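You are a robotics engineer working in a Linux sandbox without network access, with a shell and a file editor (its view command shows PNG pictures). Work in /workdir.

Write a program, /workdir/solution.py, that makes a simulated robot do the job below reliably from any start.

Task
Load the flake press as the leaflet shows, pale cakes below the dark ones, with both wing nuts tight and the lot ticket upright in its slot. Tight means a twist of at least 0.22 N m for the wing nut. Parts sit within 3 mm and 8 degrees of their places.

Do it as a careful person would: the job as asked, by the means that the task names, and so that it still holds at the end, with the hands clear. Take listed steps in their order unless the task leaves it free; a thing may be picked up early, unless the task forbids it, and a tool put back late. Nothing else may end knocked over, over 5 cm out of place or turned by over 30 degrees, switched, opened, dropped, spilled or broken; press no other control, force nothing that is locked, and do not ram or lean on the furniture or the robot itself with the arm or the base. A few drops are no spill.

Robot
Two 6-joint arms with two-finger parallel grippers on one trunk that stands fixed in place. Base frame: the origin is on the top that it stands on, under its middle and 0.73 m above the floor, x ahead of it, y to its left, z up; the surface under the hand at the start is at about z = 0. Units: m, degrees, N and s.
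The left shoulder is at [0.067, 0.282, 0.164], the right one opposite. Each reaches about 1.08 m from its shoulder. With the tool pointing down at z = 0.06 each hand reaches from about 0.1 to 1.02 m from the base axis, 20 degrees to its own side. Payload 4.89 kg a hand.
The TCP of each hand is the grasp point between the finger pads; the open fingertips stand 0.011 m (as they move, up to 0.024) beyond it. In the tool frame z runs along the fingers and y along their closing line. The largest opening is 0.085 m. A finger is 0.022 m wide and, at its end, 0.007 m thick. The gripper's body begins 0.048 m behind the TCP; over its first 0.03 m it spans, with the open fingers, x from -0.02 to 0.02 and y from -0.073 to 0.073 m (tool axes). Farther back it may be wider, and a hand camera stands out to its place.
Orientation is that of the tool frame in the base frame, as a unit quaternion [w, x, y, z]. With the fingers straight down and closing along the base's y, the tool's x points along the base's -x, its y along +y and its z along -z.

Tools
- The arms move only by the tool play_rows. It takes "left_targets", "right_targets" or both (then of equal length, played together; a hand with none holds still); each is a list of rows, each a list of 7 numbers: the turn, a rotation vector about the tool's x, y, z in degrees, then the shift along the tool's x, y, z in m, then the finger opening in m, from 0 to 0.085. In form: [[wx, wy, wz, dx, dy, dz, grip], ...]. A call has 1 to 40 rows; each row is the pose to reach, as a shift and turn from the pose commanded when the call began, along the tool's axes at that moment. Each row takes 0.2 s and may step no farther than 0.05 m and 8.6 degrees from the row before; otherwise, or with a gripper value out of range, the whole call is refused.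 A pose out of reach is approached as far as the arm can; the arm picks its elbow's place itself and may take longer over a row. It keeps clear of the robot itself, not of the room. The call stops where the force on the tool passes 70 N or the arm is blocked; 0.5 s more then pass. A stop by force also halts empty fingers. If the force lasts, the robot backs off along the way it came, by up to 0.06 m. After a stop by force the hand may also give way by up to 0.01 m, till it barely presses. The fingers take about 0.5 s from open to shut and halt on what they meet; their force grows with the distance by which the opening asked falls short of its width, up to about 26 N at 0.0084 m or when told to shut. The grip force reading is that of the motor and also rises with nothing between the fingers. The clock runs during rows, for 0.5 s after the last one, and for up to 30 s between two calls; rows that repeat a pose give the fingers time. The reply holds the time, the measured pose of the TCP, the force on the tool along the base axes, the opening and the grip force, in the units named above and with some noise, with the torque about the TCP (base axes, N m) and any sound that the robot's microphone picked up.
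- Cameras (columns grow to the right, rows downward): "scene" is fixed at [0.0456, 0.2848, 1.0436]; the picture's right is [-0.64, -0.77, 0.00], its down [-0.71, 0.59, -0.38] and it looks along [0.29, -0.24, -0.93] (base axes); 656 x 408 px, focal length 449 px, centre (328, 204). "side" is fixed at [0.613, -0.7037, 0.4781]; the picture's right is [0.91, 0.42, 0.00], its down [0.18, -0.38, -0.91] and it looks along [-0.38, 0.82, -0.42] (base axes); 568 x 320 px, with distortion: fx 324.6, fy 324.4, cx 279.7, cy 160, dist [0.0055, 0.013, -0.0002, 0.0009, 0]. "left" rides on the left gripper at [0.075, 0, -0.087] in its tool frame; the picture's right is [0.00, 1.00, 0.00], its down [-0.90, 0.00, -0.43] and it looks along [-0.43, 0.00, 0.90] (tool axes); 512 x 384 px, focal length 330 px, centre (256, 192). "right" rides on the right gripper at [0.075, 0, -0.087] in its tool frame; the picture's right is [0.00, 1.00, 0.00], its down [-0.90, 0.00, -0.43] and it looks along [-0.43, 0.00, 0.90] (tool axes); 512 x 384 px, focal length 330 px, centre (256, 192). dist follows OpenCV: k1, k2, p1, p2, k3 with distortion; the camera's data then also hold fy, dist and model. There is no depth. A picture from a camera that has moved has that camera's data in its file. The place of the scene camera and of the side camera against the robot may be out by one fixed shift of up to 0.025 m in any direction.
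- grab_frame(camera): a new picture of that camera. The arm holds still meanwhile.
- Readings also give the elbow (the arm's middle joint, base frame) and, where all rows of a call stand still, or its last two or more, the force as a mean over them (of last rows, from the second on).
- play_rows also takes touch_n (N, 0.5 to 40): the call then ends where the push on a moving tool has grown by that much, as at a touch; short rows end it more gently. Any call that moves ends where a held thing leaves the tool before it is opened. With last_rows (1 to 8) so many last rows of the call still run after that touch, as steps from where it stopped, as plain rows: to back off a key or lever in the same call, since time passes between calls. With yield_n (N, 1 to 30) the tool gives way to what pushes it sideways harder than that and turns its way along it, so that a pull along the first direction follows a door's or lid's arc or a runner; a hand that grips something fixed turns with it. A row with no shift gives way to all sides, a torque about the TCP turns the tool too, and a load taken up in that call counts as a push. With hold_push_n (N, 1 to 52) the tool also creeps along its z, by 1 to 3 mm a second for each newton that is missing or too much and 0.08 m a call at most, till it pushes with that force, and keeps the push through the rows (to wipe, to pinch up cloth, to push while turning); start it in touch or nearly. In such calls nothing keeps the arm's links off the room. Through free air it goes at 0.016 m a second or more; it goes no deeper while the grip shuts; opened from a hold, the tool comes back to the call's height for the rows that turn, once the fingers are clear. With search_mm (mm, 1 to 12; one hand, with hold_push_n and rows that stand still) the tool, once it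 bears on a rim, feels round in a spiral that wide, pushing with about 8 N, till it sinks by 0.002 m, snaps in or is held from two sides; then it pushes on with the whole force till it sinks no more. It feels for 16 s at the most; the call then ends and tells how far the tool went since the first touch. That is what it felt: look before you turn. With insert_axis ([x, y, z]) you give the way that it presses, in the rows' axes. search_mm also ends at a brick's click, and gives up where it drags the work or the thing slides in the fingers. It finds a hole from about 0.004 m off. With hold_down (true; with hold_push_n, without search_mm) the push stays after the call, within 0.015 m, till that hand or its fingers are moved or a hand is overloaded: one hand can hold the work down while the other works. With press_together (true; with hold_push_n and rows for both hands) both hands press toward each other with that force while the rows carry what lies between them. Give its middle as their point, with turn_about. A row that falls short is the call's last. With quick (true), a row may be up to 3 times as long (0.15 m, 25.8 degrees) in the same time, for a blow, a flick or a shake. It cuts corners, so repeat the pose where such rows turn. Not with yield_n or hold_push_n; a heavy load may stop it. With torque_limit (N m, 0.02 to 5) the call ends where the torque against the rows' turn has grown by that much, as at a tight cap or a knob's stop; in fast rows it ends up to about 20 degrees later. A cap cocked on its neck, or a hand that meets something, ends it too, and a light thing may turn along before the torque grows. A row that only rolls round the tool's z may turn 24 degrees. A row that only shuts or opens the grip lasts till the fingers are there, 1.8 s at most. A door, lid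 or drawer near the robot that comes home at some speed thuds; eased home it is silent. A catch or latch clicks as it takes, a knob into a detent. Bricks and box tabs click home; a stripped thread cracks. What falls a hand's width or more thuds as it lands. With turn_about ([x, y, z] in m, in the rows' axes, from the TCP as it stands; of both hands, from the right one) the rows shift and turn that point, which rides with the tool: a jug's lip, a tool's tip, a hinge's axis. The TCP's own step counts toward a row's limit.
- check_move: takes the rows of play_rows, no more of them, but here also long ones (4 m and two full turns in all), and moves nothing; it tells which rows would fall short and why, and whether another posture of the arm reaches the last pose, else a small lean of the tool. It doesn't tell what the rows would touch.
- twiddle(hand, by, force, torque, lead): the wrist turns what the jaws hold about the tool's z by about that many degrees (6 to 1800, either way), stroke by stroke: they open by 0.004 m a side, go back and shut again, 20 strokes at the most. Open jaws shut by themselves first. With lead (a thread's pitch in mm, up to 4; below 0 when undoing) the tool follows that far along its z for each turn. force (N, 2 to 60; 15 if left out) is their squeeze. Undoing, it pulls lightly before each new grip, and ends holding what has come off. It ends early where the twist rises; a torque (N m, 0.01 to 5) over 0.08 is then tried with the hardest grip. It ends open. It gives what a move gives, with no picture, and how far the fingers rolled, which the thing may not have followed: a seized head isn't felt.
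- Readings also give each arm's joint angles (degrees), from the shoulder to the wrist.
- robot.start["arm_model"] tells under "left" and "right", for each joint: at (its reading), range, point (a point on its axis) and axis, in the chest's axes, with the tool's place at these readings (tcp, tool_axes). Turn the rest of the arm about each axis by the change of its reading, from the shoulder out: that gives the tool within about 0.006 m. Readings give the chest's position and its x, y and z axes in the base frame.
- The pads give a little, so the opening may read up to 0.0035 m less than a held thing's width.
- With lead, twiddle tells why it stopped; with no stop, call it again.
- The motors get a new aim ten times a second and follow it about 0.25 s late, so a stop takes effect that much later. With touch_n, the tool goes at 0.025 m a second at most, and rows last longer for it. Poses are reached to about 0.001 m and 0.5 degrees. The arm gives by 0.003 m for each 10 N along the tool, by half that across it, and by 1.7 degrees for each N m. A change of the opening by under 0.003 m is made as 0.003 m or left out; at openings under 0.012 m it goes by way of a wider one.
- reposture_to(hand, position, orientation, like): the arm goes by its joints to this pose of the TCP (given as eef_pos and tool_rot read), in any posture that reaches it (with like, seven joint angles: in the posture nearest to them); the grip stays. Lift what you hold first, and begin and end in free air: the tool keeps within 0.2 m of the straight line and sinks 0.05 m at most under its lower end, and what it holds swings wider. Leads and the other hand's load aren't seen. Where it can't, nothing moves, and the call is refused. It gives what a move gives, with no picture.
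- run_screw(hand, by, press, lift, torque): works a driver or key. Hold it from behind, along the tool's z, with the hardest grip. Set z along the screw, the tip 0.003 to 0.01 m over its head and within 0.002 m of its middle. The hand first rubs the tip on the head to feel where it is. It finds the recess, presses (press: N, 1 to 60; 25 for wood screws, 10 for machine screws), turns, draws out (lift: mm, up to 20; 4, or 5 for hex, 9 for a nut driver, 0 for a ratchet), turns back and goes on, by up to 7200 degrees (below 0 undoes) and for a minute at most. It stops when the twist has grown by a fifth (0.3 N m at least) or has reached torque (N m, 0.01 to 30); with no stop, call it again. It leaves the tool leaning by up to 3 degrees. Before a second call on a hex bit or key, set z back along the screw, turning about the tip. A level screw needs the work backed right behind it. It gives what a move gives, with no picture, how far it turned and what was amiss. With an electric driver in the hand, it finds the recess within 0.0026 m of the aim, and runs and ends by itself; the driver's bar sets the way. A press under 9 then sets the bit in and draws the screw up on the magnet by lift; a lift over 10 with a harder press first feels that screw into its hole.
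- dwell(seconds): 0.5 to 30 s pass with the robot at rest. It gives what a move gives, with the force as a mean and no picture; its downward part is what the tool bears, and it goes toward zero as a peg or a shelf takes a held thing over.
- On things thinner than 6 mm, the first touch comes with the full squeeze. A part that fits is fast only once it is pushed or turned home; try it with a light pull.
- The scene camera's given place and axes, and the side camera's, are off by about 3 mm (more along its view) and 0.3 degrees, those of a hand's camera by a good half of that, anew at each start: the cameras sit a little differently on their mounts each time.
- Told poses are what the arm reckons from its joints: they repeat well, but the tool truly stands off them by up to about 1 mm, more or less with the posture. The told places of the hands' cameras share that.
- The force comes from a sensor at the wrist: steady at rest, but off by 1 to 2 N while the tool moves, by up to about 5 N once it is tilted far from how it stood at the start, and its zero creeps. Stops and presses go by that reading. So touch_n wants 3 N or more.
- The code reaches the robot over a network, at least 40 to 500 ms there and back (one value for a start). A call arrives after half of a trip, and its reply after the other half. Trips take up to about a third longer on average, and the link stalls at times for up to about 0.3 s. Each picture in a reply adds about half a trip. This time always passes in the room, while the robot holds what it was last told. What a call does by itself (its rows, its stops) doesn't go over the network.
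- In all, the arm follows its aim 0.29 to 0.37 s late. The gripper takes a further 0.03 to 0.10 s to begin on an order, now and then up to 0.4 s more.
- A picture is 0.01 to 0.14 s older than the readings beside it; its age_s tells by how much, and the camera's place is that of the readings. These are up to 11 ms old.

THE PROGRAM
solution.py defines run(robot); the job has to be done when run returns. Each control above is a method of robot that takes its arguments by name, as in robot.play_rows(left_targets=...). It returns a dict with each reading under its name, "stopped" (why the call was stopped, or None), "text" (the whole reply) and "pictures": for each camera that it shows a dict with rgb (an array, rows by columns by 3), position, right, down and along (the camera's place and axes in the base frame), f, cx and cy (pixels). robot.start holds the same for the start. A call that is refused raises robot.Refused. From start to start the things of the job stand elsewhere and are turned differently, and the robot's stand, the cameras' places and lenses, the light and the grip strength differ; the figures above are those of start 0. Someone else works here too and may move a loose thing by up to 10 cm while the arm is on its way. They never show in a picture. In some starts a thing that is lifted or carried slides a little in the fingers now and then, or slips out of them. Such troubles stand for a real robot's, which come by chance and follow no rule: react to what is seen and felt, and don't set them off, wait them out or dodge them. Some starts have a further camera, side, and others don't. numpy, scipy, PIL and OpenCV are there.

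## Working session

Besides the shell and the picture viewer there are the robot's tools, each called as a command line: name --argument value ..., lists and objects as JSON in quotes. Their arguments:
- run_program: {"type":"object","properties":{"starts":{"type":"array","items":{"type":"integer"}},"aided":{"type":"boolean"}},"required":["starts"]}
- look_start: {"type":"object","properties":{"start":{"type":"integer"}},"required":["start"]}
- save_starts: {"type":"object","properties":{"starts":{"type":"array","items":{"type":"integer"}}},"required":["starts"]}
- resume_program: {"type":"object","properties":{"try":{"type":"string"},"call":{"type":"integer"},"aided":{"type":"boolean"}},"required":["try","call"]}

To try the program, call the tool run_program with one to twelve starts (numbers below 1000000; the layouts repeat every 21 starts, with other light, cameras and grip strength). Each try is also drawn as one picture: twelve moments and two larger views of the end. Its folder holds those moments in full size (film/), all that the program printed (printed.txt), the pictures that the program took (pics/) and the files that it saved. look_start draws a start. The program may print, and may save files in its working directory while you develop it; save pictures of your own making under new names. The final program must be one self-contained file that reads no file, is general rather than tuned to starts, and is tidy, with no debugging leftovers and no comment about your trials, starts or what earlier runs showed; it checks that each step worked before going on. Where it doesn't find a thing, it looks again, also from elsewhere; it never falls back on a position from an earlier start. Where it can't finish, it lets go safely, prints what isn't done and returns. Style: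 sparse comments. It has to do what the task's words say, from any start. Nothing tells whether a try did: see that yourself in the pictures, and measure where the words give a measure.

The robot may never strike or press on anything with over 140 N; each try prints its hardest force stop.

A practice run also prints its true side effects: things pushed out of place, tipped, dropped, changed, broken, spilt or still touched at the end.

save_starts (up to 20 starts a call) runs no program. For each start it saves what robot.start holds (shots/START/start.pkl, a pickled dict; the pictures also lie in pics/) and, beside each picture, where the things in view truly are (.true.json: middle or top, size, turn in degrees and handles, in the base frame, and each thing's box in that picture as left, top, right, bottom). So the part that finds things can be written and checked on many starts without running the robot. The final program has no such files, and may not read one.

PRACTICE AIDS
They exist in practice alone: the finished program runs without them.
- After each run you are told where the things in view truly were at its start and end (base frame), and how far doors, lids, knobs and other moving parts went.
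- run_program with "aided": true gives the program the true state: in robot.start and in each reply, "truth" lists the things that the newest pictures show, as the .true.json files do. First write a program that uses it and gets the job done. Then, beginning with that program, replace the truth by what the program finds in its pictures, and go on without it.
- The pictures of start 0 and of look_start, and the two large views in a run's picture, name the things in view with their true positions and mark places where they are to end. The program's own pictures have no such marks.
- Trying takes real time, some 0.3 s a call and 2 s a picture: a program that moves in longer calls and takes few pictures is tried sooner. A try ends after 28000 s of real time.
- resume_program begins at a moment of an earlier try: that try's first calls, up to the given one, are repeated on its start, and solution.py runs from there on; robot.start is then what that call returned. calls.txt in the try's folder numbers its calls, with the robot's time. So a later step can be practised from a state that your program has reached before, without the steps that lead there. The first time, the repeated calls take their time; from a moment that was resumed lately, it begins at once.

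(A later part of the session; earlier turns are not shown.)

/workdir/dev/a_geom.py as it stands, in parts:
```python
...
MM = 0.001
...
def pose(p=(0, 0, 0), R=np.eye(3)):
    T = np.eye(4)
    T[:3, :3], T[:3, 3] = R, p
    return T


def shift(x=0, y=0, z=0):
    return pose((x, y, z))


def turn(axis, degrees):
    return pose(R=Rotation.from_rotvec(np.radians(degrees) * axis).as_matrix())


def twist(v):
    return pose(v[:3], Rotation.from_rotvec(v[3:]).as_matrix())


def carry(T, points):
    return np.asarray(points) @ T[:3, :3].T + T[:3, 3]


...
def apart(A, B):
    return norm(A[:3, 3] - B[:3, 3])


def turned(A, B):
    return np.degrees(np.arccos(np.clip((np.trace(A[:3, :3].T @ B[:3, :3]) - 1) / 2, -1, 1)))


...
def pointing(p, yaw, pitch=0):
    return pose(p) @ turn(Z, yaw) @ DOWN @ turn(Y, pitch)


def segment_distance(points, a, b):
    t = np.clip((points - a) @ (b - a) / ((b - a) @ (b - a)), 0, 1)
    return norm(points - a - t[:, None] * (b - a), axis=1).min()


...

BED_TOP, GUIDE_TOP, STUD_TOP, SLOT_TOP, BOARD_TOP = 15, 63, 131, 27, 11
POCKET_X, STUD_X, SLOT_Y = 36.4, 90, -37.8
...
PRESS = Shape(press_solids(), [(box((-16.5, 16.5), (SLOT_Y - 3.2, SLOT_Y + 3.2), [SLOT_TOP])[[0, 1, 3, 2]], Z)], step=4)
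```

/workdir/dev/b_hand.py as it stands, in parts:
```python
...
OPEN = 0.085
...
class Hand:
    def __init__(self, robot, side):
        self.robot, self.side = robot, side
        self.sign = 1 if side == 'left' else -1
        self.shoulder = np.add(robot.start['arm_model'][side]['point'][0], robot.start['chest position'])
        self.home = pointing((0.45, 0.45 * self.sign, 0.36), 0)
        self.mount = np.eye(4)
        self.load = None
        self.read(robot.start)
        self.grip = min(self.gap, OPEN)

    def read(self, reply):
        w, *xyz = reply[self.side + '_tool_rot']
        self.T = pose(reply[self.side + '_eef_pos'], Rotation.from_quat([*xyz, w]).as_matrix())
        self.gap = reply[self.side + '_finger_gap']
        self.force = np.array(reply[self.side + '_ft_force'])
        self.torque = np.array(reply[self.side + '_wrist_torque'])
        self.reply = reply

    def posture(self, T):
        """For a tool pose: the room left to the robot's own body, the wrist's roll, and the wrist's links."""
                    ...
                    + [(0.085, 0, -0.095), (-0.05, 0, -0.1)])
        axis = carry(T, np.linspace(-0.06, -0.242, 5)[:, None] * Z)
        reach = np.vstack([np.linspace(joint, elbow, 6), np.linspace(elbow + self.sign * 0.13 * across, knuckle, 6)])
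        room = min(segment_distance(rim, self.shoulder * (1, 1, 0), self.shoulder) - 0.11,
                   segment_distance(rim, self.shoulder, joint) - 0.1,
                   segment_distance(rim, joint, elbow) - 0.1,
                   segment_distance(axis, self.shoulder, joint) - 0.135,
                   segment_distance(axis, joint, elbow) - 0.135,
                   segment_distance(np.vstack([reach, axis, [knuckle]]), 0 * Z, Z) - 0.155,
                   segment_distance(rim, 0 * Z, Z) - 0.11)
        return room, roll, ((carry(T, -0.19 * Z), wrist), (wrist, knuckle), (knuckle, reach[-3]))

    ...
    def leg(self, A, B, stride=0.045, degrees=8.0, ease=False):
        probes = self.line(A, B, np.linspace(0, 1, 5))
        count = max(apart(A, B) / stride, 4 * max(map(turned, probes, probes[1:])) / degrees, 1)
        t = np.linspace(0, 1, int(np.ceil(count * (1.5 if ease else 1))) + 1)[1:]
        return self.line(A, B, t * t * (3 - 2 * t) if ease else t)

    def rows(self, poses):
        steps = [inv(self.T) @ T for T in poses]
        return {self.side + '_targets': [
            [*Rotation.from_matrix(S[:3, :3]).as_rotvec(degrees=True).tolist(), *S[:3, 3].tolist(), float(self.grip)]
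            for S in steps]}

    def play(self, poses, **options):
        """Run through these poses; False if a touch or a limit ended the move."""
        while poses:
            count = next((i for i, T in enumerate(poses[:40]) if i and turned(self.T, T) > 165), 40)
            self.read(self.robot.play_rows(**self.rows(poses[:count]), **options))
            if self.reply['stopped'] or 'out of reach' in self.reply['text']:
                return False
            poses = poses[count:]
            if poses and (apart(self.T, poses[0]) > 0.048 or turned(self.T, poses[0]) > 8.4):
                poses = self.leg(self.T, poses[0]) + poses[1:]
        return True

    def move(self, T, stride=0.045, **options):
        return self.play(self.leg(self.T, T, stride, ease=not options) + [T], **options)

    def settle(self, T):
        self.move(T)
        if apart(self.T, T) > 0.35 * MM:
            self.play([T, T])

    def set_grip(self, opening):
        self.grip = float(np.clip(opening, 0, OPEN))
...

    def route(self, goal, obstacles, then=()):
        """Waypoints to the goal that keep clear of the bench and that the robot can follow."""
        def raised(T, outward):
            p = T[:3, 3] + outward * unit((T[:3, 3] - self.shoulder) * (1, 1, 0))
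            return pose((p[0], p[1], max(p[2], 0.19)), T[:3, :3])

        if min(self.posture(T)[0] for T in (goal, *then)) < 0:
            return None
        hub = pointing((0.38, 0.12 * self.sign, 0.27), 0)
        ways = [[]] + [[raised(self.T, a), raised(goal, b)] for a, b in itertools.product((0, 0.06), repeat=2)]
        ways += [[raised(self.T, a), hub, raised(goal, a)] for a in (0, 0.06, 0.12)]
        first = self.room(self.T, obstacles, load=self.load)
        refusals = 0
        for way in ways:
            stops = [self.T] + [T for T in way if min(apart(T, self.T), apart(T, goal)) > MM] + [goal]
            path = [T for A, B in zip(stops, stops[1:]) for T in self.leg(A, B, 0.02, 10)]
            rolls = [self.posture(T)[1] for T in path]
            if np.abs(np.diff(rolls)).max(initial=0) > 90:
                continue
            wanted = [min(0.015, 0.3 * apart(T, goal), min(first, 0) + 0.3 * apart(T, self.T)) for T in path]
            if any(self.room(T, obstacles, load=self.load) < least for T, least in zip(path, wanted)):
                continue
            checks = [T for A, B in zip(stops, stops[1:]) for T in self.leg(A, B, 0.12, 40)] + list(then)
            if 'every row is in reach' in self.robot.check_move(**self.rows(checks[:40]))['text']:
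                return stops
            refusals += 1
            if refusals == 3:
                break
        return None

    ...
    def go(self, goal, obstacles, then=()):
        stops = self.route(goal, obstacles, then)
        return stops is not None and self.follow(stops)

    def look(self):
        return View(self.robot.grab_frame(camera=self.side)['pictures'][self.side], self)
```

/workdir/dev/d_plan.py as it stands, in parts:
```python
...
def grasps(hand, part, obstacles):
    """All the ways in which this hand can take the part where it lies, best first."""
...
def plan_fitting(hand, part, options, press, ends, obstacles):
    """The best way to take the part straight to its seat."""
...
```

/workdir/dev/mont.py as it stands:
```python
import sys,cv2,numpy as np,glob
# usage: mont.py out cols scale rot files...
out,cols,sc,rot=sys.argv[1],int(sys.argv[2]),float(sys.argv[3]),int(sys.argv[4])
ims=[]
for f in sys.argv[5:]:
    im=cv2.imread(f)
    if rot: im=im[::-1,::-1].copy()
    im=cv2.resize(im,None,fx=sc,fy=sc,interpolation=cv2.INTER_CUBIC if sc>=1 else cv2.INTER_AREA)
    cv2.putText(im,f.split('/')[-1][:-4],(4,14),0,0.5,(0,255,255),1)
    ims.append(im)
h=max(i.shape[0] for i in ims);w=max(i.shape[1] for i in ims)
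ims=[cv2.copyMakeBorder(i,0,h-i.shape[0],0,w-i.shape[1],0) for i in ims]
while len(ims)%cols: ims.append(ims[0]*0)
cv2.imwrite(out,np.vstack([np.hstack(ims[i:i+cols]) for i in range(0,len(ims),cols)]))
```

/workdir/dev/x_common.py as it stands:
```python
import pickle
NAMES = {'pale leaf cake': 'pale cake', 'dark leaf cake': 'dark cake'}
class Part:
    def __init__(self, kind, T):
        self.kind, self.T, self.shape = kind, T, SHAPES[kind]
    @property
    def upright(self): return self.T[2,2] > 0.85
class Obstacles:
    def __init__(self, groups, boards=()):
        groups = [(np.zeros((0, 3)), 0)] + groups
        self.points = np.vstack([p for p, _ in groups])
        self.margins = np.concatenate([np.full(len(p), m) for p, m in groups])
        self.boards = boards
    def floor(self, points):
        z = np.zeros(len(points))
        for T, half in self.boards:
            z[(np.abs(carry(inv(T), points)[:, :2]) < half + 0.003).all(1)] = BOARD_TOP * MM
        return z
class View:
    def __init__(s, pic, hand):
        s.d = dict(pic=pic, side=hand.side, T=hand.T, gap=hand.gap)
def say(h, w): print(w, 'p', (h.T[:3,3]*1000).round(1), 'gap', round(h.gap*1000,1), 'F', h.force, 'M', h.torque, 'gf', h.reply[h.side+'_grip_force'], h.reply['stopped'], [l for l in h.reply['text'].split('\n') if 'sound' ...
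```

```bash
cd /workdir; cut -c1-210 runs/013_start20/printed.txt | grep -v "^left\|^chest\|^right_"
```

```text
touch p [440.6 -17.1 154.6] gap 17.9 F [-0.7  0.4  0.7] M [-0.01 -0.03  0.01] gf 22.6 stopped in row 6 (right hand): the force on the tool changed by as much as was asked; the commanded pose now lies on the row
first p [440.1 -17.9 153.8] gap 17.9 F [-4.2 -3.3  4.2] M [-0.1   0.11  0.03] gf 22.6 None []
turn 0 p [440.3 -17.7 151.7] gap 17.9 F [-4.3 -3.4  1.5] M [-0.03  0.06  0.03] gf 22.8 None []
    421.8 [([0.355, -0.043, 0.065], 17.0), ([0.269, -0.07, 0.108], -103.0), ([0.441, -0.017, 0.108], 32.0), ([0.44, -0.017, 0.137], 62.0), ([0.251, -0.282, 0.022], -38.0)]
turn 1 p [440.  -18.  151.1] gap 17.9 F [-4.7 -3.9  1.4] M [-0.11  0.03  0.03] gf 22.7 None []
    431.6 [([0.355, -0.043, 0.065], 17.0), ([0.269, -0.07, 0.108], -103.0), ([0.441, -0.017, 0.108], 32.0), ([0.44, -0.017, 0.137], -118.0), ([0.251, -0.282, 0.022], -38.0)]
turn 2 p [440.2 -17.8 150. ] gap 17.9 F [-1.6 -4.5  1.2] M [0.02 0.02 0.03] gf 22.8 None []
    441.1 [([0.355, -0.043, 0.065], 17.0), ([0.269, -0.07, 0.108], -103.0), ([0.441, -0.017, 0.108], 32.0), ([0.44, -0.017, 0.136], 61.0), ([0.251, -0.282, 0.022], -38.0)]
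turn 3 p [440.1 -17.8 150.3] gap 17.9 F [-1.6 -4.   1. ] M [-0.01 -0.02  0.03] gf 22.4 None []
    451.0 [([0.355, -0.043, 0.065], 17.0), ([0.269, -0.07, 0.108], -103.0), ([0.441, -0.017, 0.108], 32.0), ([0.44, -0.017, 0.136], -120.0), ([0.251, -0.282, 0.022], -38.0)]
turn 4 p [440.1 -17.9 149.5] gap 17.7 F [-1.9 -3.9  1. ] M [-0.08 -0.01  0.03] gf 22.6 None []
    460.8 [([0.355, -0.043, 0.065], 17.0), ([0.269, -0.069, 0.108], -103.0), ([0.441, -0.017, 0.108], 32.0), ([0.44, -0.017, 0.135], 60.0), ([0.251, -0.282, 0.022], -38.0)]
turn 5 p [440.3 -17.8 148.9] gap 17.7 F [-1.9 -3.8  0.4] M [-0.05 -0.01  0.03] gf 22.9 None []
    470.1 [([0.355, -0.043, 0.065], 17.0), ([0.269, -0.069, 0.108], -103.0), ([0.441, -0.017, 0.108], 31.0), ([0.44, -0.017, 0.134], -120.0), ([0.251, -0.282, 0.022], -38.0)]
turn 6 p [440.3 -17.8 147.9] gap 17.7 F [-1.7 -3.6  1. ] M [-0.07 -0.04  0.03] gf 22.5 None []
    479.8 [([0.355, -0.043, 0.065], 17.0), ([0.269, -0.069, 0.108], -103.0), ([0.441, -0.017, 0.108], 31.0), ([0.44, -0.017, 0.134], 59.0), ([0.251, -0.282, 0.022], -38.0)]
turn 7 p [440.1 -18.2 147.2] gap 17.9 F [-2.1 -4.3  1.5] M [-0.1  -0.08  0.03] gf 23.3 None []
    489.0 [([0.355, -0.043, 0.065], 17.0), ([0.269, -0.069, 0.108], -103.0), ([0.441, -0.017, 0.108], 31.0), ([0.44, -0.017, 0.133], -121.0), ([0.251, -0.282, 0.022], -38.0)]
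turn 8 p [440.3 -18.  146.7] gap 17.9 F [-1.7 -3.5  1. ] M [-0.05 -0.01  0.04] gf 23.0 None []
    498.8 [([0.355, -0.043, 0.065], 17.0), ([0.269, -0.069, 0.108], -103.0), ([0.441, -0.017, 0.108], 31.0), ([0.44, -0.017, 0.132], 58.0), ([0.251, -0.282, 0.022], -38.0)]
turn 9 p [440.4 -17.8 146.3] gap 17.9 F [-3.4 -3.2  0.9] M [-0.08  0.01  0.02] gf 22.8 None []
    508.2 [([0.355, -0.043, 0.065], 17.0), ([0.269, -0.069, 0.108], -103.0), ([0.441, -0.017, 0.108], 31.0), ([0.44, -0.017, 0.132], -122.0), ([0.251, -0.282, 0.022], -38.0)]
turn 10 p [440.4 -17.8 145.5] gap 17.9 F [-1.5 -3.4  0.6] M [-0.04 -0.04  0.04] gf 23.0 None []
    517.7 [([0.355, -0.043, 0.065], 17.0), ([0.27, -0.069, 0.109], -103.0), ([0.441, -0.017, 0.108], 32.0), ([0.441, -0.017, 0.131], 58.0), ([0.251, -0.282, 0.022], -38.0)]
turn 11 p [440.1 -18.3 144.9] gap 17.9 F [-1.1 -3.1  1. ] M [-0.06  0.03  0.05] gf 23.2 None []
    526.9 [([0.355, -0.043, 0.065], 17.0), ([0.27, -0.069, 0.114], -103.0), ([0.441, -0.016, 0.107], 31.0), ([0.441, -0.017, 0.131], -122.0), ([0.251, -0.282, 0.022], -38.0)]
turn 12 p [440.6 -17.7 144.2] gap 17.9 F [-0.9 -3.5  0.4] M [ 0.   -0.03  0.1 ] gf 23.1 None []
    536.2 [([0.355, -0.043, 0.065], 17.0), ([0.271, -0.069, 0.118], -103.0), ([0.441, -0.016, 0.106], 31.0), ([0.441, -0.017, 0.13], 58.0), ([0.251, -0.282, 0.022], -38.0)]
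turn 13 p [440.6 -17.3 144.1] gap 17.9 F [-0.3 -0.3  0.5] M [ 0.02  0.02 -0.08] gf 23.0 stopped in row 7 (right hand): the torque grew by the amount asked; the commanded pose is now the measured one []
    545.2 [([0.355, -0.043, 0.065], 17.0), ([0.271, -0.068, 0.12], -103.0), ([0.441, -0.016, 0.106], 31.0), ([0.441, -0.017, 0.13], -31.0), ([0.251, -0.282, 0.022], -38.0)]
t: 545.2
right joints allow a turn about the tool's z of: [80.0, -260.0]
stopped in row 7 (right hand): the torque grew by the amount asked; the commanded pose is now the measured one
more 0 p [440.7 -17.5 144. ] gap 17.9 F [-0.8 -0.3  0.5] M [ 0.   -0.1  -0.01] gf 22.8 stopped in row 4 (right hand): the torque grew by the amount asked; the commanded pose is now the measured one []
    95.2 [([0.355, -0.043, 0.065], 17.0), ([0.271, -0.068, 0.12], -103.0), ([0.441, -0.016, 0.106], 31.0), ([0.441, -0.017, 0.13], -33.0)]
more 1 p [440.7 -17.5 144. ] gap 17.9 F [-0.1 -0.5  0.3] M [ 0.06 -0.02 -0.05] gf 22.5 stopped in row 3 (right hand): the torque grew by the amount asked; the commanded pose is now the measured one []
    98.2 [([0.355, -0.043, 0.065], 17.0), ([0.271, -0.068, 0.12], -103.0), ([0.441, -0.016, 0.106], 31.0), ([0.441, -0.017, 0.13], -36.0)]
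more 2 p [440.6 -17.5 144. ] gap 17.9 F [-0.4 -0.3  0.6] M [ 0.02 -0.05  0.08] gf 22.9 None []
    106.0 [([0.355, -0.043, 0.065], 17.0), ([0.271, -0.068, 0.121], -103.0), ([0.441, -0.016, 0.106], 31.0), ([0.441, -0.017, 0.13], -44.0)]
more 3 p [440.6 -17.5 144. ] gap 17.9 F [-0.3 -0.3  0.5] M [ 0.   -0.03  0.07] gf 23.0 None []
    113.9 [([0.355, -0.043, 0.065], 17.0), ([0.271, -0.068, 0.121], -103.0), ([0.441, -0.016, 0.106], 31.0), ([0.441, -0.017, 0.13], -52.0)]
more 4 p [440.6 -17.5 143.9] gap 17.9 F [-0.4 -0.5  0.4] M [ 0.01 -0.02  0.08] gf 23.0 None []
    121.9 [([0.355, -0.043, 0.065], 17.0), ([0.271, -0.068, 0.121], -103.0), ([0.441, -0.016, 0.106], 31.0), ([0.441, -0.017, 0.13], -60.0)]
open p [440.6 -17.4 143.9] gap 49.9 F [-0.6 -0.2  0.1] M [ 0.02 -0.07  0.  ] gf 0.0 None []
```

```bash
cd /workdir; cat > dev/x_t.py <<'E'
def run(robot):
    h = Hand(robot, 'left'); aim = h.T.copy()
    def err(w):
        E = inv(aim) @ h.T
        print(w, ((h.T - aim)[:3, 3] * 1000).round(1), Rotation.from_matrix(E[:3, :3]).as_rotvec(degrees=True).round(2))
    def play(poses, **o):
        nonlocal aim
        m = h.T; h.T = aim; r = h.rows(poses); h.read(robot.play_rows(**r, **o)); aim = poses[-1]
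    for p, yaw in [((0.35, 0.2, 0.2), 0), ((0.35, 0.05, 0.2), 60), ((0.35, 0.05, 0.16), 60), ((0.352, 0.05, 0.16), 60), ((0.3525, 0.0505, 0.16), 60.5), ((0.45, 0.3, 0.1), -40), ((0.3, 0.3, 0.1), -60)]:
        T = pointing(p, yaw)
        play(h.leg(aim, T)); err('arrive')
        for k in range(3):
            play([T]); err('   hold')
        h.read(robot.dwell(seconds=2)); err('   dwell')
E
cat dev/a_geom.py dev/b_hand.py dev/d_plan.py dev/x_common.py dev/x_t.py > solution.py
```

```text
(no output)
```

resume_program --try "011_start20" --call 2 --aided true

```text
start 20: the program ran to its end; ended at 64 s after 35 calls; force stops 0; side effects: none; picture: runs/014_start20/film.png
truly, at the start (base frame, m): press bed middle [0.355, -0.043, 0.065], turned 17.0 degrees; pale leaf cake middle [0.233, 0.3, 0.019], turned -95.0 degrees; dark leaf cake middle [0.202, 0.113, 0.019], turned -77.0 degrees; parting plate middle [0.312, -0.185, 0.023], turned -90.0 degrees; follower block middle [0.397, 0.3, 0.025], turned -90.0 degrees; die spring middle [0.292, 0.128, 0.024], turned -77.0 degrees; pale leaf cake middle [0.233, 0.215, 0.019], turned -85.0 degrees; dark leaf cake middle [0.309, 0.307, 0.019], turned 66.0 degrees; parting plate middle [0.312, -0.27, 0.023], turned -90.0 degrees; follower block middle [0.414, 0.221, 0.025], turned -167.0 degrees; die spring middle [0.367, 0.155, 0.024], turned 57.0 degrees; yoke bar middle [0.412, -0.286, 0.017], turned -99.0 degrees; lot ticket middle [0.315, -0.335, 0.036], turned 180.0 degrees; wing nut middle [0.233, -0.19, 0.022], turned 90.0 degrees; wing nut middle [0.251, -0.282, 0.022], turned -38.0 degrees; flake press leaflet middle [0.608, 0.013, 0.133], turned -92.0 degrees
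truly, at the end (base frame, m): press bed middle [0.355, -0.043, 0.065], turned 17.0 degrees; pale leaf cake middle [0.233, 0.3, 0.019], turned -95.0 degrees; dark leaf cake middle [0.202, 0.113, 0.019], turned -77.0 degrees; parting plate middle [0.312, -0.185, 0.023], turned -90.0 degrees; follower block middle [0.397, 0.3, 0.025], turned -90.0 degrees; die spring middle [0.292, 0.128, 0.024], turned -77.0 degrees; pale leaf cake middle [0.233, 0.215, 0.019], turned -85.0 degrees; dark leaf cake middle [0.309, 0.307, 0.019], turned 66.0 degrees; parting plate middle [0.312, -0.27, 0.023], turned -90.0 degrees; follower block middle [0.414, 0.221, 0.025], turned -167.0 degrees; die spring middle [0.367, 0.155, 0.024], turned 57.0 degrees; yoke bar middle [0.412, -0.286, 0.017], turned -99.0 degrees; lot ticket middle [0.315, -0.335, 0.036], turned 180.0 degrees; wing nut middle [0.233, -0.19, 0.022], turned 90.0 degrees; wing nut middle [0.251, -0.282, 0.022], turned -38.0 degrees; cake board middle [0.315, 0.225, 0.006], turned -90.0 degrees
arrive [0.1 0.4 0.3] [-0.23  0.    0.  ]
   hold [0.1 0.5 0.3] [0. 0. 0.]
   hold [0.1 0.5 0.3] [0. 0. 0.]
   hold [0.1 0.5 0.3] [0. 0. 0.]
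   dwell [0.1 0.5 0.3] [0. 0. 0.]
arrive [ 0.3 -0.3 -0.1] [-0.11  0.2  -0.16]
   hold [ 0.3 -0.2  0. ] [-0.07  0.36 -0.16]
   hold [ 0.3 -0.2  0. ] [-0.07  0.36 -0.16]
   hold [ 0.3 -0.2  0. ] [-0.07  0.36 -0.16]
   dwell [ 0.3 -0.2  0. ] [-0.07  0.36 -0.16]
arrive [0.4 0.1 0.6] [-0.02  0.26 -0.16]
   hold [ 0.3 -0.1  0.4] [ 0.1   0.06 -0.16]
   hold [ 0.3 -0.1  0.4] [ 0.1   0.06 -0.16]
   hold [ 0.3 -0.1  0.4] [ 0.1   0.06 -0.16]
   dwell [ 0.3 -0.1  0.4] [ 0.1   0.06 -0.16]
arrive [ 0.1 -0.5  0.4] [ 0.1   0.06 -0.16]
   hold [ 0.1 -0.5  0.4] [ 0.1   0.06 -0.16]
   hold [ 0.1 -0.5  0.4] [ 0.1   0.06 -0.16]
   hold [ 0.1 -0.5  0.4] [ 0.1   0.06 -0.16]
   dwell [ 0.1 -0.5  0.4] [ 0.1   0.06 -0.16]
arrive [-0.1  0.   0.3] [ 0.1   0.06 -0.17]
   hold [-0.1  0.   0.3] [ 0.1   0.06 -0.17]
   hold [-0.1  0.   0.3] [ 0.1   0.06 -0.17]
   hold [-0.1  0.   0.3] [ 0.1   0.06 -0.17]
   dwell [-0.1  0.   0.3] [ 0.1   0.06 -0.17]
arrive [0.2 0.3 0.2] [ 0.29  0.14 -0.23]
   hold [0.2 0.2 0.3] [ 0.15  0.07 -0.27]
   hold [0.2 0.2 0.3] [ 0.15  0.07 -0.27]
   hold [0.2 0.2 0.3] [ 0.15  0.07 -0.27]
   dwell [0.2 0.2 0.3] [ 0.15  0.07 -0.27]
arrive [ 0.3 -0.1 -0.6] [-0.06 -0.1  -0.25]
   hold [ 0.3 -0.2 -0.1] [ 0.26 -0.02  0.  ]
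   hold [ 0.3 -0.2 -0.1] [ 0.26 -0.02  0.  ]
   hold [ 0.3 -0.2 -0.1] [ 0.26 -0.02  0.  ]
   dwell [ 0.3 -0.2 -0.1] [ 0.26 -0.02  0.  ]
```

```bash
cd /workdir; head -8 runs/014_start20/printed.txt
```

```text
arrive [0.1 0.4 0.3] [-0.23  0.    0.  ]
   hold [0.1 0.5 0.3] [0. 0. 0.]
   hold [0.1 0.5 0.3] [0. 0. 0.]
   hold [0.1 0.5 0.3] [0. 0. 0.]
   dwell [0.1 0.5 0.3] [0. 0. 0.]
arrive [ 0.3 -0.3 -0.1] [-0.11  0.2  -0.16]
   hold [ 0.3 -0.2  0. ] [-0.07  0.36 -0.16]
   hold [ 0.3 -0.2  0. ] [-0.07  0.36 -0.16]
```

```bash
cd /workdir; python3 - <<'E'
s=open('dev/b_hand.py').read()
s=s.replace("""        self.read(robot.start)
""","""        self.read(robot.start)
        self.aim = self.T
""")
a=s.index("    def rows(self"); b=s.index("    def route(self")
s=s[:a]+'''    def rows(self, poses):
        return {self.side + '_targets': [[*np.degrees(v[3:]).tolist(), *v[:3].tolist(), float(self.grip)]
                                         for v in (untwist(inv(self.aim) @ T) for T in poses)]}

    def play(self, poses, **options):
        """Run through these poses; False if a touch or a limit ended the move."""
        while poses:
            count = next((i for i, T in enumerate(poses[:40]) if i and turned(self.aim, T) > 165), 40)
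            batch, poses = poses[:count], poses[count:]
            self.read(self.robot.play_rows(**self.rows(batch), **options))
            ended = self.reply['stopped'] or 'out of reach' in self.reply['text']
            trust = 1 if ended or 'hold_push_n' in options or 'yield_n' in options else 0 if poses else 0.25
            self.aim = batch[-1] @ twist(trust * untwist(inv(batch[-1]) @ self.T))
            if ended:
                return False
            if poses and trust:
                poses = self.leg(self.aim, poses[0]) + poses[1:]
        return True

    def move(self, T, stride=0.045, **options):
        return self.play(self.leg(self.aim, T, stride, ease=not options) + [T], **options)

    def set_grip(self, opening):
        self.grip = float(np.clip(opening, 0, OPEN))
        self.play([self.aim] * 2)

'''+s[b:]
s=s.replace("""raised(self.T, a)""","raised(self.aim, a)").replace("stops = [self.T] + [T for T in way if min(apart(T, self.T), apart(T, goal)) > MM]","stops = [self.aim] + [T for T in way if min(apart(T, self.aim), apart(T, goal)) > MM]")
open('dev/b_hand.py','w').write(s)
s=open('dev/a_geom.py').read()
s=s.replace('''def carry(T''','''def untwist(T):
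    return np.concatenate([T[:3, 3], Rotation.from_matrix(T[:3, :3]).as_rotvec()])


def carry(T''')
open('dev/a_geom.py','w').write(s)
E
cat > dev/x_t.py <<'E'
def run(robot):
    L, R = Hand(robot, 'left'), Hand(robot, 'right')
    for h in (L, R):
        h.grip = 0.05
        for p in [(0.182, 0.037, 0.145), (0.173, 0.0, 0.145), (0.188, -0.037, 0.145), (0.2, 0.0, 0.145)]:
            h.move(pointing((0.3, p[1], 0.25), 0))
            s = m = ''
            for yaw in range(-180, 180, 10):
                T = pointing(p, yaw)
                path = h.leg(h.aim, pose((0.3, p[1], 0.25), T[:3, :3]), 0.2, 40) + [T]
                t = robot.check_move(**h.rows(path))['text']
                s += 'o' if 'every row' in t else '.'; m += 'o' if h.posture(T)[0] > 0 else '.'
                if yaw == 0 and s[-1] == '.': print(t[:300])
            print(h.side, p); print(s); print(m)
        h.move(h.home)
E
cat dev/a_geom.py dev/b_hand.py dev/d_plan.py dev/x_common.py dev/x_t.py > solution.py
```

```text
(no output)
```

resume_program --try "011_start20" --call 2 --aided true

```text
start 20: the program ran to its end; ended at 119 s after 298 calls; force stops 0; side effects: none; picture: runs/015_start20/film.png
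truly, at the start (base frame, m): press bed middle [0.355, -0.043, 0.065], turned 17.0 degrees; pale leaf cake middle [0.233, 0.3, 0.019], turned -95.0 degrees; dark leaf cake middle [0.202, 0.113, 0.019], turned -77.0 degrees; parting plate middle [0.312, -0.185, 0.023], turned -90.0 degrees; follower block middle [0.397, 0.3, 0.025], turned -90.0 degrees; die spring middle [0.292, 0.128, 0.024], turned -77.0 degrees; pale leaf cake middle [0.233, 0.215, 0.019], turned -85.0 degrees; dark leaf cake middle [0.309, 0.307, 0.019], turned 66.0 degrees; parting plate middle [0.312, -0.27, 0.023], turned -90.0 degrees; follower block middle [0.414, 0.221, 0.025], turned -167.0 degrees; die spring middle [0.367, 0.155, 0.024], turned 57.0 degrees; yoke bar middle [0.412, -0.286, 0.017], turned -99.0 degrees; lot ticket middle [0.315, -0.335, 0.036], turned 180.0 degrees; wing nut middle [0.233, -0.19, 0.022], turned 90.0 degrees; wing nut middle [0.251, -0.282, 0.022], turned -38.0 degrees; flake press leaflet middle [0.608, 0.013, 0.133], turned -92.0 degrees
truly, at the end (base frame, m): press bed middle [0.355, -0.043, 0.065], turned 17.0 degrees; pale leaf cake middle [0.233, 0.3, 0.019], turned -95.0 degrees; dark leaf cake middle [0.202, 0.113, 0.019], turned -77.0 degrees; parting plate middle [0.312, -0.185, 0.023], turned -90.0 degrees; follower block middle [0.397, 0.3, 0.025], turned -90.0 degrees; die spring middle [0.292, 0.128, 0.024], turned -77.0 degrees; pale leaf cake middle [0.233, 0.215, 0.019], turned -85.0 degrees; dark leaf cake middle [0.309, 0.307, 0.019], turned 66.0 degrees; parting plate middle [0.312, -0.27, 0.023], turned -90.0 degrees; follower block middle [0.414, 0.221, 0.025], turned -167.0 degrees; die spring middle [0.367, 0.155, 0.024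], turned 57.0 degrees; yoke bar middle [0.412, -0.286, 0.017], turned -99.0 degrees; lot ticket middle [0.315, -0.335, 0.036], turned 180.0 degrees; wing nut middle [0.233, -0.19, 0.022], turned 90.0 degrees; wing nut middle [0.251, -0.282, 0.022], turned -38.0 degrees; filter flannel middle [0.425, -0.503, 0.02], its own corners [[0.413, -0.508, 0.001], [0.348, -0.59, 0.01], [0.378, -0.591, 0.041], [0.547, -0.441, 0.001]], 26% lying open
left (0.182, 0.037, 0.145)
ooooooooooooooooooooooooooooooo.....
oooooooooooooooooo....ooooooooo.oooo
left (0.173, 0.0, 0.145)
oooooooooooooooooooooooooooooo......
....................................
left (0.188, -0.037, 0.145)
oooooooooooooooooooooooooooooo......
....................................
left (0.2, 0.0, 0.145)
ooooooooooooooooooooooooooooooo.....
oooooooooooooooooooooooooooooo..oooo
right (0.182, 0.037, 0.145)
.......ooooooooooooooooooooooooooooo
....................................
right (0.173, 0.0, 0.145)
.......ooooooooooooooooooooooooooooo
....................................
right (0.188, -0.037, 0.145)
......oooooooooooooooooooooooooooooo
ooooo.oooooooooo...ooooooooooooooooo
right (0.2, 0.0, 0.145)
......oooooooooooooooooooooooooooooo
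ooooo..ooooooooooooooooooooooooooooo
```

```bash
cd /workdir; ls runs/015_start20/film | head -20; python3 dev/mont.py /tmp/m.png 2 1.0 0 $(ls runs/011_start20/film/* | tail -2) shots/5/pics/*scene.png $(ls shots/*/pics/*side.png | head -1)
```

```text
00_0s.png
01_11s.png
02_22s.png
03_32s.png
04_42s.png
05_53s.png
06_67s.png
07_77s.png
08_87s.png
09_98s.png
10_109s.png
11_119s.png
```

View /tmp/m.png

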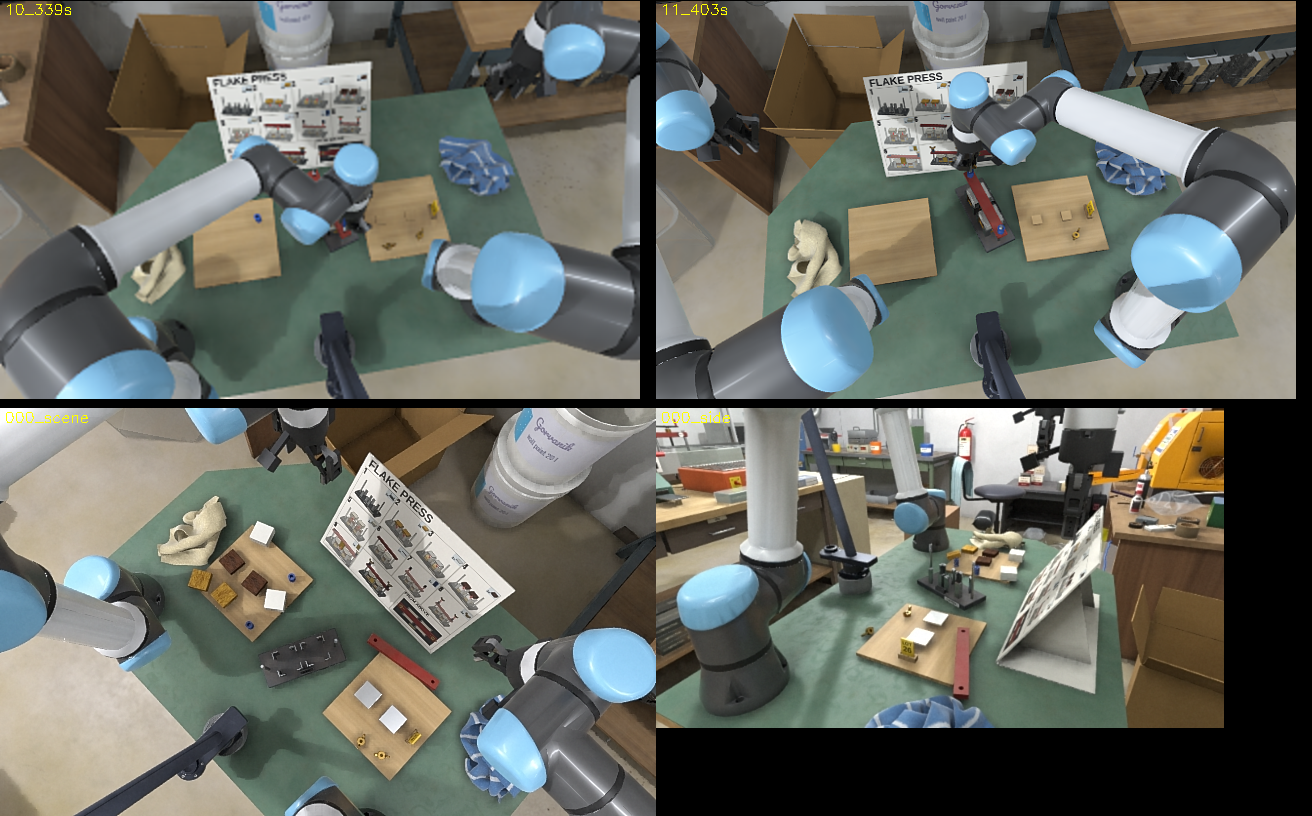

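```bash
cd /workdir; python3 - <<'E'
s=open('dev/b_hand.py').read()
s=s.replace("""                   segment_distance(np.vstack([reach, axis, [knuckle]]), 0 * Z, Z) - 0.155,
                   segment_distance(rim, 0 * Z, Z) - 0.11)""","""                   segment_distance(reach[:7], 0 * Z, Z) - 0.155,
                   segment_distance(np.vstack([reach, axis]), 0 * Z, Z) - 0.12,
                   segment_distance(rim, 0 * Z, 0.08 * Z) - 0.1,
                   segment_distance(rim, 0 * Z, Z) - 0.07)""")
open('dev/b_hand.py','w').write(s)
s=open('dev/a_geom.py').read()
s=s.replace("BED_TOP, GUIDE_TOP, STUD_TOP, SLOT_TOP, BOARD_TOP = 15,","BED_TOP, GUIDE_TOP, STUD_TOP, SLOT_TOP, BOARD_TOP = 18,")
open('dev/a_geom.py','w').write(s)
E
cat > dev/x_nut.py <<'E'
def run(robot):
    h = Hand(robot, 'right'); h.grip = 0
    press = shift(0.355, -0.043) @ turn(Z, 17)
    obs = Obstacles([(carry(press, PRESS.skin), 0.0003)])
    def tr(): print('   ', h.reply['t'], [(t['centre'], t['yaw']) for t in h.reply['truth'] if t['name'] in ('wing nut', 'die spring', 'lot ticket')])
    def roll(deg, dz=0, step=20, **o):
        n = int(np.ceil(abs(deg) / step))
        A = h.aim
        rows = [[0, 0, deg * (i + 1) / n, 0, 0, dz * (i + 1) / n, h.grip] for i in range(n)]
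        h.read(robot.play_rows(right_targets=rows, **o))
        h.aim = h.T if h.reply['stopped'] or 'hold_push_n' in o else A @ turn(Z, deg) @ shift(z=dz)
    def fwd(): return h.posture(h.aim)[1] + 165
    def start(end):
        T = shift(*carry(press, (end * 0.09, 0, 0.1472))) @ pose(R=h.T[:3, :3])
        h.go(shift(z=0.016) @ T, obs)
        h.move(shift(z=-0.003) @ T, 0.002, touch_n=4); say(h, 'touch')
        done = fwd(); roll(done, 0, 12, hold_push_n=5, torque_limit=0.3); say(h, 'first')
        A = h.aim
        h.move(shift(z=0.003) @ A, 0.001, touch_n=4); say(h, 'pull'); h.move(shift(z=-0.0003) @ h.aim)
        while done < 1900:
            h.set_grip(0.05); roll(-180); h.set_grip(0)
            d = min(180, 1980 - done); roll(d, d / 360 * 0.00125, torque_limit=0.3); done += d
        say(h, 'run down'); tr()
        h.set_grip(0.05); T = h.aim; h.move(shift(z=0.04) @ T); return T
    TA = start(1)
    part = Part('wing nut', shift(0.251, -0.282, 0.0215) @ turn(Z, -38))
    g = grasps(h, part, Obstacles([], [(shift(0.315, -0.25), np.array([0.12, 0.125]))]))[0]
    h.grip = g.opening; h.go(g.T @ shift(z=-0.045), obs); h.move(g.T); h.set_grip(0); h.move(shift(z=0.03) @ h.aim)
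    h.load = Part('wing nut', inv(g.T) @ part.T)
    TB = start(-1); h.load = None
    for T in (TB, TA, TB):
        if h.posture(T)[1] < 0: T = T @ turn(Z, -180)
        h.go(shift(z=0.04) @ T, obs); h.move(T); h.set_grip(0)
        for k in range(22):
            if fwd() < 20:
                h.set_grip(0.05); roll(-180); h.set_grip(0)
            roll(20, 0.00007, 5); print(k, h.torque[2], round(h.force[2], 1), end=' | ')
            if h.torque[2] > 0.36: break
        print(); tr(); say(h, 'tight'); h.look()
        h.set_grip(0.05)
        if apart(T, TB) < 0.01: TB = h.aim
        h.move(shift(z=0.04) @ h.aim)
    part = Part('lot ticket', shift(0.315, -0.335, 0.036) @ turn(Z, 180))
    opts = grasps(h, part, obs); plan = plan_fitting(h, part, opts, press, [0], obs); g = plan.grasp
    h.grip = 0.03; h.go(g.T @ shift(z=-0.045), obs); h.look(); h.move(g.T); h.set_grip(0); say(h, 'ticket'); h.move(shift(z=0.04) @ h.aim); say(h, 'lifted'); tr()
    h.load = Part('lot ticket', inv(g.T) @ part.T)
    T = plan.goal @ inv(h.load.T); print(T[:3, 3])
    h.go(shift(z=0.02) @ T, obs); h.look(); tr()
    h.move(shift(z=-0.006) @ T, 0.002, touch_n=3); say(h, 'in'); tr(); h.look()
    h.set_grip(0.012); say(h, 'open'); tr(); h.load = None
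    h.move(shift(z=0.03) @ h.aim); h.look()
E
cat dev/a_geom.py dev/b_hand.py dev/d_plan.py dev/x_common.py dev/x_nut.py > solution.py
```

```text
(no output)
```

resume_program --try "011_start20" --call 210 --aided true

```text
start 20: the program ran to its end; ended at 793 s after 193 calls; force stops 0; side effects: none; picture: runs/016_start20/film.png
truly, at the start (base frame, m): press bed middle [0.355, -0.043, 0.065], turned 17.0 degrees; pale leaf cake middle [0.233, 0.3, 0.019], turned -95.0 degrees; dark leaf cake middle [0.202, 0.113, 0.019], turned -77.0 degrees; parting plate middle [0.312, -0.185, 0.023], turned -90.0 degrees; follower block middle [0.397, 0.3, 0.025], turned -90.0 degrees; die spring middle [0.292, 0.128, 0.024], turned -77.0 degrees; pale leaf cake middle [0.233, 0.215, 0.019], turned -85.0 degrees; dark leaf cake middle [0.309, 0.307, 0.019], turned 66.0 degrees; parting plate middle [0.312, -0.27, 0.023], turned -90.0 degrees; follower block middle [0.414, 0.221, 0.025], turned -167.0 degrees; die spring middle [0.367, 0.155, 0.024], turned 57.0 degrees; yoke bar middle [0.412, -0.286, 0.017], turned -99.0 degrees; lot ticket middle [0.315, -0.335, 0.036], turned 180.0 degrees; wing nut middle [0.233, -0.19, 0.022], turned 90.0 degrees; wing nut middle [0.251, -0.282, 0.022], turned -38.0 degrees; flake press leaflet middle [0.608, 0.013, 0.133], turned -92.0 degrees
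truly, at the end (base frame, m): press bed middle [0.353, -0.053, 0.065], turned 12.0 degrees; pale leaf cake middle [0.317, -0.06, 0.026], turned -79.0 degrees; dark leaf cake middle [0.389, -0.046, 0.047], turned 11.0 degrees; parting plate middle [0.389, -0.045, 0.036], turned -79.0 degrees; follower block middle [0.389, -0.045, 0.069], turned -78.0 degrees; die spring middle [0.265, -0.07, 0.107], turned -109.0 degrees; pale leaf cake middle [0.388, -0.045, 0.026], turned 102.0 degrees; dark leaf cake middle [0.318, -0.06, 0.047], turned 102.0 degrees; parting plate middle [0.317, -0.061, 0.036], turned -168.0 degrees; follower block middle [0.317, -0.06, 0.069], turned -168.0 degrees; die spring middle [0.441, -0.034, 0.108], turned 26.0 degrees; yoke bar middle [0.354, -0.052, 0.089], turned -168.0 degrees; lot ticket middle [0.372, -0.119, 0.017], turned -167.0 degrees; wing nut middle [0.44, -0.035, 0.131], turned 114.0 degrees; wing nut middle [0.266, -0.071, 0.131], turned 55.0 degrees; fittings board middle [0.315, -0.25, 0.012], turned -90.0 degrees
169.0)]
0 0.04 1.5 | 1 0.03 0.8 | 2 0.05 0.7 | 3 0.03 0.4 | 4 0.03 0.6 | 5 0.03 1.4 | 6 0.03 1.1 | 7 0.05 1.1 | 8 0.05 1.1 | 9 0.05 0.9 | 10 0.04 1.1 | 11 0.05 1.1 | 12 0.03 1.5 | 13 0.03 0.6 | 14 0.04 0.4 | 15 0.04 0.5 | 16 0.04 0.2 | 17 0.04 0.8 | 18 0.03 0.9 | 19 0.05 0.9 | 20 0.06 1.0 | 21 0.04 1.1 | 
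    689.0 [([0.269, -0.07, 0.107], -103.0), ([0.44, -0.016, 0.108], 32.0), ([0.315, -0.335, 0.036], 180.0), ([0.44, -0.017, 0.132], -139.0), ([0.27, -0.069, 0.131], 89.0)]
tight p [270.9 -70.7 148.3] gap 17.9 F [-1.2 -3.5  1.1] M [-0.14 -0.2   0.04] gf 22.8 None []
0 0.06 3.1 | 1 0.09 3.2 | 2 0.11 3.3 | 3 0.08 1.7 | 4 0.18 0.6 | 5 0.26 0.2 | 6 0.4 0.5 | 
    715.3 [([0.269, -0.07, 0.107], -103.0), ([0.441, -0.017, 0.108], 31.0), ([0.315, -0.335, 0.036], 180.0), ([0.44, -0.017, 0.131], 120.0), ([0.27, -0.069, 0.131], 89.0)]
tight p [440.1 -17.1 146.6] gap 17.9 F [ 0.3 -0.9  0.5] M [0.17 0.01 0.4 ] gf 22.4 None []
0 0.0 11.8 | 1 -0.03 14.3 | 2 0.13 10.6 | 3 0.02 1.6 | 4 -0.01 0.3 | 5 -0.01 0.2 | 6 -0.01 0.8 | 7 0.0 0.9 | 8 0.01 0.7 | 9 -0.01 3.2 | 10 0.02 3.8 | 11 -0.01 4.0 | 12 0.01 4.1 | 13 0.52 8.6 | 
    769.4 [([0.265, -0.072, 0.107], -108.0), ([0.441, -0.035, 0.108], 26.0), ([0.315, -0.335, 0.036], 180.0), ([0.44, -0.035, 0.131], 115.0)]
tight p [270.2 -69.5 154.6] gap 9.6 F [-22.    4.9   8.6] M [-0.02  0.2   0.52] gf 22.9 None []
ticket p [ 314.7 -335.9   76.7] gap 3.9 F [-0.2 -0.2  0.7] M [ 0.01 -0.04  0.  ] gf 19.7 None []
lifted p [ 315.5 -336.   116.5] gap 3.9 F [-0.6 -0.2  0.3] M [ 0.02 -0.08 -0.01] gf 19.4 None []
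    782.7 [([0.265, -0.072, 0.107], -108.0), ([0.441, -0.035, 0.108], 26.0), ([0.316, -0.336, 0.076], 180.0), ([0.44, -0.035, 0.131], 115.0)]
[ 0.36605165 -0.07914832  0.09119338]
    786.2 [([0.265, -0.072, 0.107], -108.0), ([0.441, -0.035, 0.108], 26.0), ([0.368, -0.083, 0.069], -164.0), ([0.44, -0.035, 0.131], 115.0)]
in p [367.7 -80.4 108.2] gap 4.4 F [-0.3 -4.3  0.3] M [-0.23 -0.1  -0.05] gf 19.9 stopped in row 3 (right hand): the force on the tool changed by as much as was asked; the commanded pose now lies on the row's line, as far along as the tool got []
    788.1 [([0.265, -0.072, 0.107], -108.0), ([0.441, -0.035, 0.108], 26.0), ([0.368, -0.083, 0.067], -164.0), ([0.44, -0.035, 0.131], 115.0)]
open p [367.8 -80.7 108.2] gap 12.0 F [ 0.1 -2.7  1. ] M [-0.06 -0.1  -0.01] gf 0.1 None []
    791.0 [([0.265, -0.07, 0.107], -109.0), ([0.441, -0.034, 0.108], 26.0), ([0.372, -0.119, 0.017], -167.0), ([0.44, -0.035, 0.131], 115.0)]
```

```bash
cd /workdir; cut -c1-420 runs/016_start20/printed.txt | head -24
```

```text
touch p [440.8 -16.7 154.3] gap 17.9 F [-3.5 -0.1  1.6] M [ 0.    0.04 -0.01] gf 22.0 stopped in row 7 (right hand): the force on the tool changed by as much as was asked; the commanded pose now lies on the row's line, as far along as the tool got []
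first p [439.7 -17.6 153.4] gap 17.9 F [-7.6 -2.8  4.7] M [-0.06  0.13  0.04] gf 22.6 None []
pull p [439.8 -17.6 153.4] gap 17.9 F [-0.6 -0.4  1.1] M [ 0.02 -0.03  0.01] gf 22.8 stopped in row 5 (right hand): the force on the tool changed by as much as was asked; the commanded pose now lies on the row's line, as far along as the tool got []
run down p [440.8 -16.4 147.4] gap 17.9 F [4.4 2.9 0.6] M [ 0.19 -0.07  0.03] gf 22.9 None []
    506.2 [([0.269, -0.07, 0.108], -102.0), ([0.441, -0.016, 0.108], 32.0), ([0.315, -0.335, 0.036], 180.0), ([0.44, -0.017, 0.132], -138.0), ([0.251, -0.282, 0.022], -38.0)]
touch p [269.4 -69.2 158.4] gap 17.9 F [-0.3 -0.3  1.2] M [ 0.03 -0.05  0.01] gf 22.5 stopped in row 5 (right hand): the force on the tool changed by as much as was asked; the commanded pose now lies on the row's line, as far along as the tool got []
first p [271.2 -70.2 156.8] gap 17.9 F [ 6.2 -1.1  2. ] M [-0.08 -0.32  0.02] gf 22.7 None []
pull p [271.2 -70.2 156.8] gap 17.9 F [ 0.4 -0.1  0.5] M [ 0.01 -0.08  0.  ] gf 23.2 stopped in row 5 (right hand): the force on the tool changed by as much as was asked; the commanded pose now lies on the row's line, as far along as the tool got []
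run down p [271.4 -70.5 150.5] gap 17.9 F [ 4.3 -4.3  0.2] M [-0.16 -0.01  0.02] gf 23.1 None []
    628.9 [([0.269, -0.069, 0.108], -102.0), ([0.44, -0.016, 0.108], 32.0), ([0.315, -0.335, 0.036], 180.0), ([0.44, -0.017, 0.132], -139.0), ([0.27, -0.069, 0.132], 169.0)]
0 0.04 1.5 | 1 0.03 0.8 | 2 0.05 0.7 | 3 0.03 0.4 | 4 0.03 0.6 | 5 0.03 1.4 | 6 0.03 1.1 | 7 0.05 1.1 | 8 0.05 1.1 | 9 0.05 0.9 | 10 0.04 1.1 | 11 0.05 1.1 | 12 0.03 1.5 | 13 0.03 0.6 | 14 0.04 0.4 | 15 0.04 0.5 | 16 0.04 0.2 | 17 0.04 0.8 | 18 0.03 0.9 | 19 0.05 0.9 | 20 0.06 1.0 | 21 0.04 1.1 | 
    689.0 [([0.269, -0.07, 0.107], -103.0), ([0.44, -0.016, 0.108], 32.0), ([0.315, -0.335, 0.036], 180.0), ([0.44, -0.017, 0.132], -139.0), ([0.27, -0.069, 0.131], 89.0)]
tight p [270.9 -70.7 148.3] gap 17.9 F [-1.2 -3.5  1.1] M [-0.14 -0.2   0.04] gf 22.8 None []
0 0.06 3.1 | 1 0.09 3.2 | 2 0.11 3.3 | 3 0.08 1.7 | 4 0.18 0.6 | 5 0.26 0.2 | 6 0.4 0.5 | 
    715.3 [([0.269, -0.07, 0.107], -103.0), ([0.441, -0.017, 0.108], 31.0), ([0.315, -0.335, 0.036], 180.0), ([0.44, -0.017, 0.131], 120.0), ([0.27, -0.069, 0.131], 89.0)]
tight p [440.1 -17.1 146.6] gap 17.9 F [ 0.3 -0.9  0.5] M [0.17 0.01 0.4 ] gf 22.4 None []
0 0.0 11.8 | 1 -0.03 14.3 | 2 0.13 10.6 | 3 0.02 1.6 | 4 -0.01 0.3 | 5 -0.01 0.2 | 6 -0.01 0.8 | 7 0.0 0.9 | 8 0.01 0.7 | 9 -0.01 3.2 | 10 0.02 3.8 | 11 -0.01 4.0 | 12 0.01 4.1 | 13 0.52 8.6 | 
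    769.4 [([0.265, -0.072, 0.107], -108.0), ([0.441, -0.035, 0.108], 26.0), ([0.315, -0.335, 0.036], 180.0), ([0.44, -0.035, 0.131], 115.0)]
tight p [270.2 -69.5 154.6] gap 9.6 F [-22.    4.9   8.6] M [-0.02  0.2   0.52] gf 22.9 None []
ticket p [ 314.7 -335.9   76.7] gap 3.9 F [-0.2 -0.2  0.7] M [ 0.01 -0.04  0.  ] gf 19.7 None []
lifted p [ 315.5 -336.   116.5] gap 3.9 F [-0.6 -0.2  0.3] M [ 0.02 -0.08 -0.01] gf 19.4 None []
    782.7 [([0.265, -0.072, 0.107], -108.0), ([0.441, -0.035, 0.108], 26.0), ([0.316, -0.336, 0.076], 180.0), ([0.44, -0.035, 0.131], 115.0)]
[ 0.36605165 -0.07914832  0.09119338]
    786.2 [([0.265, -0.072, 0.107], -108.0), ([0.441, -0.035, 0.108], 26.0), ([0.368, -0.083, 0.069], -164.0), ([0.44, -0.035, 0.131], 115.0)]
```

```bash
cd /workdir; awk '$2>712 && $2<745' runs/016_start20/calls.txt | tr '\n' ';'; python3 dev/mont.py /tmp/m.png 3 1.0 0 $(ls runs/016_start20/pics/*right.png | tail -7 | head -6)
```

```text
359 713.5 s play_rows;360 715.3 s play_rows;361 715.6 s grab_frame;362 717.3 s play_rows;363 718.9 s play_rows;364 719.2 s check_move;365 719.6 s check_move;366 719.9 s check_move;367 726.5 s play_rows;368 730.9 s play_rows;369 737.1 s play_rows;370 739.5 s play_rows;371 741.3 s play_rows;372 743.1 s play_rows;
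```

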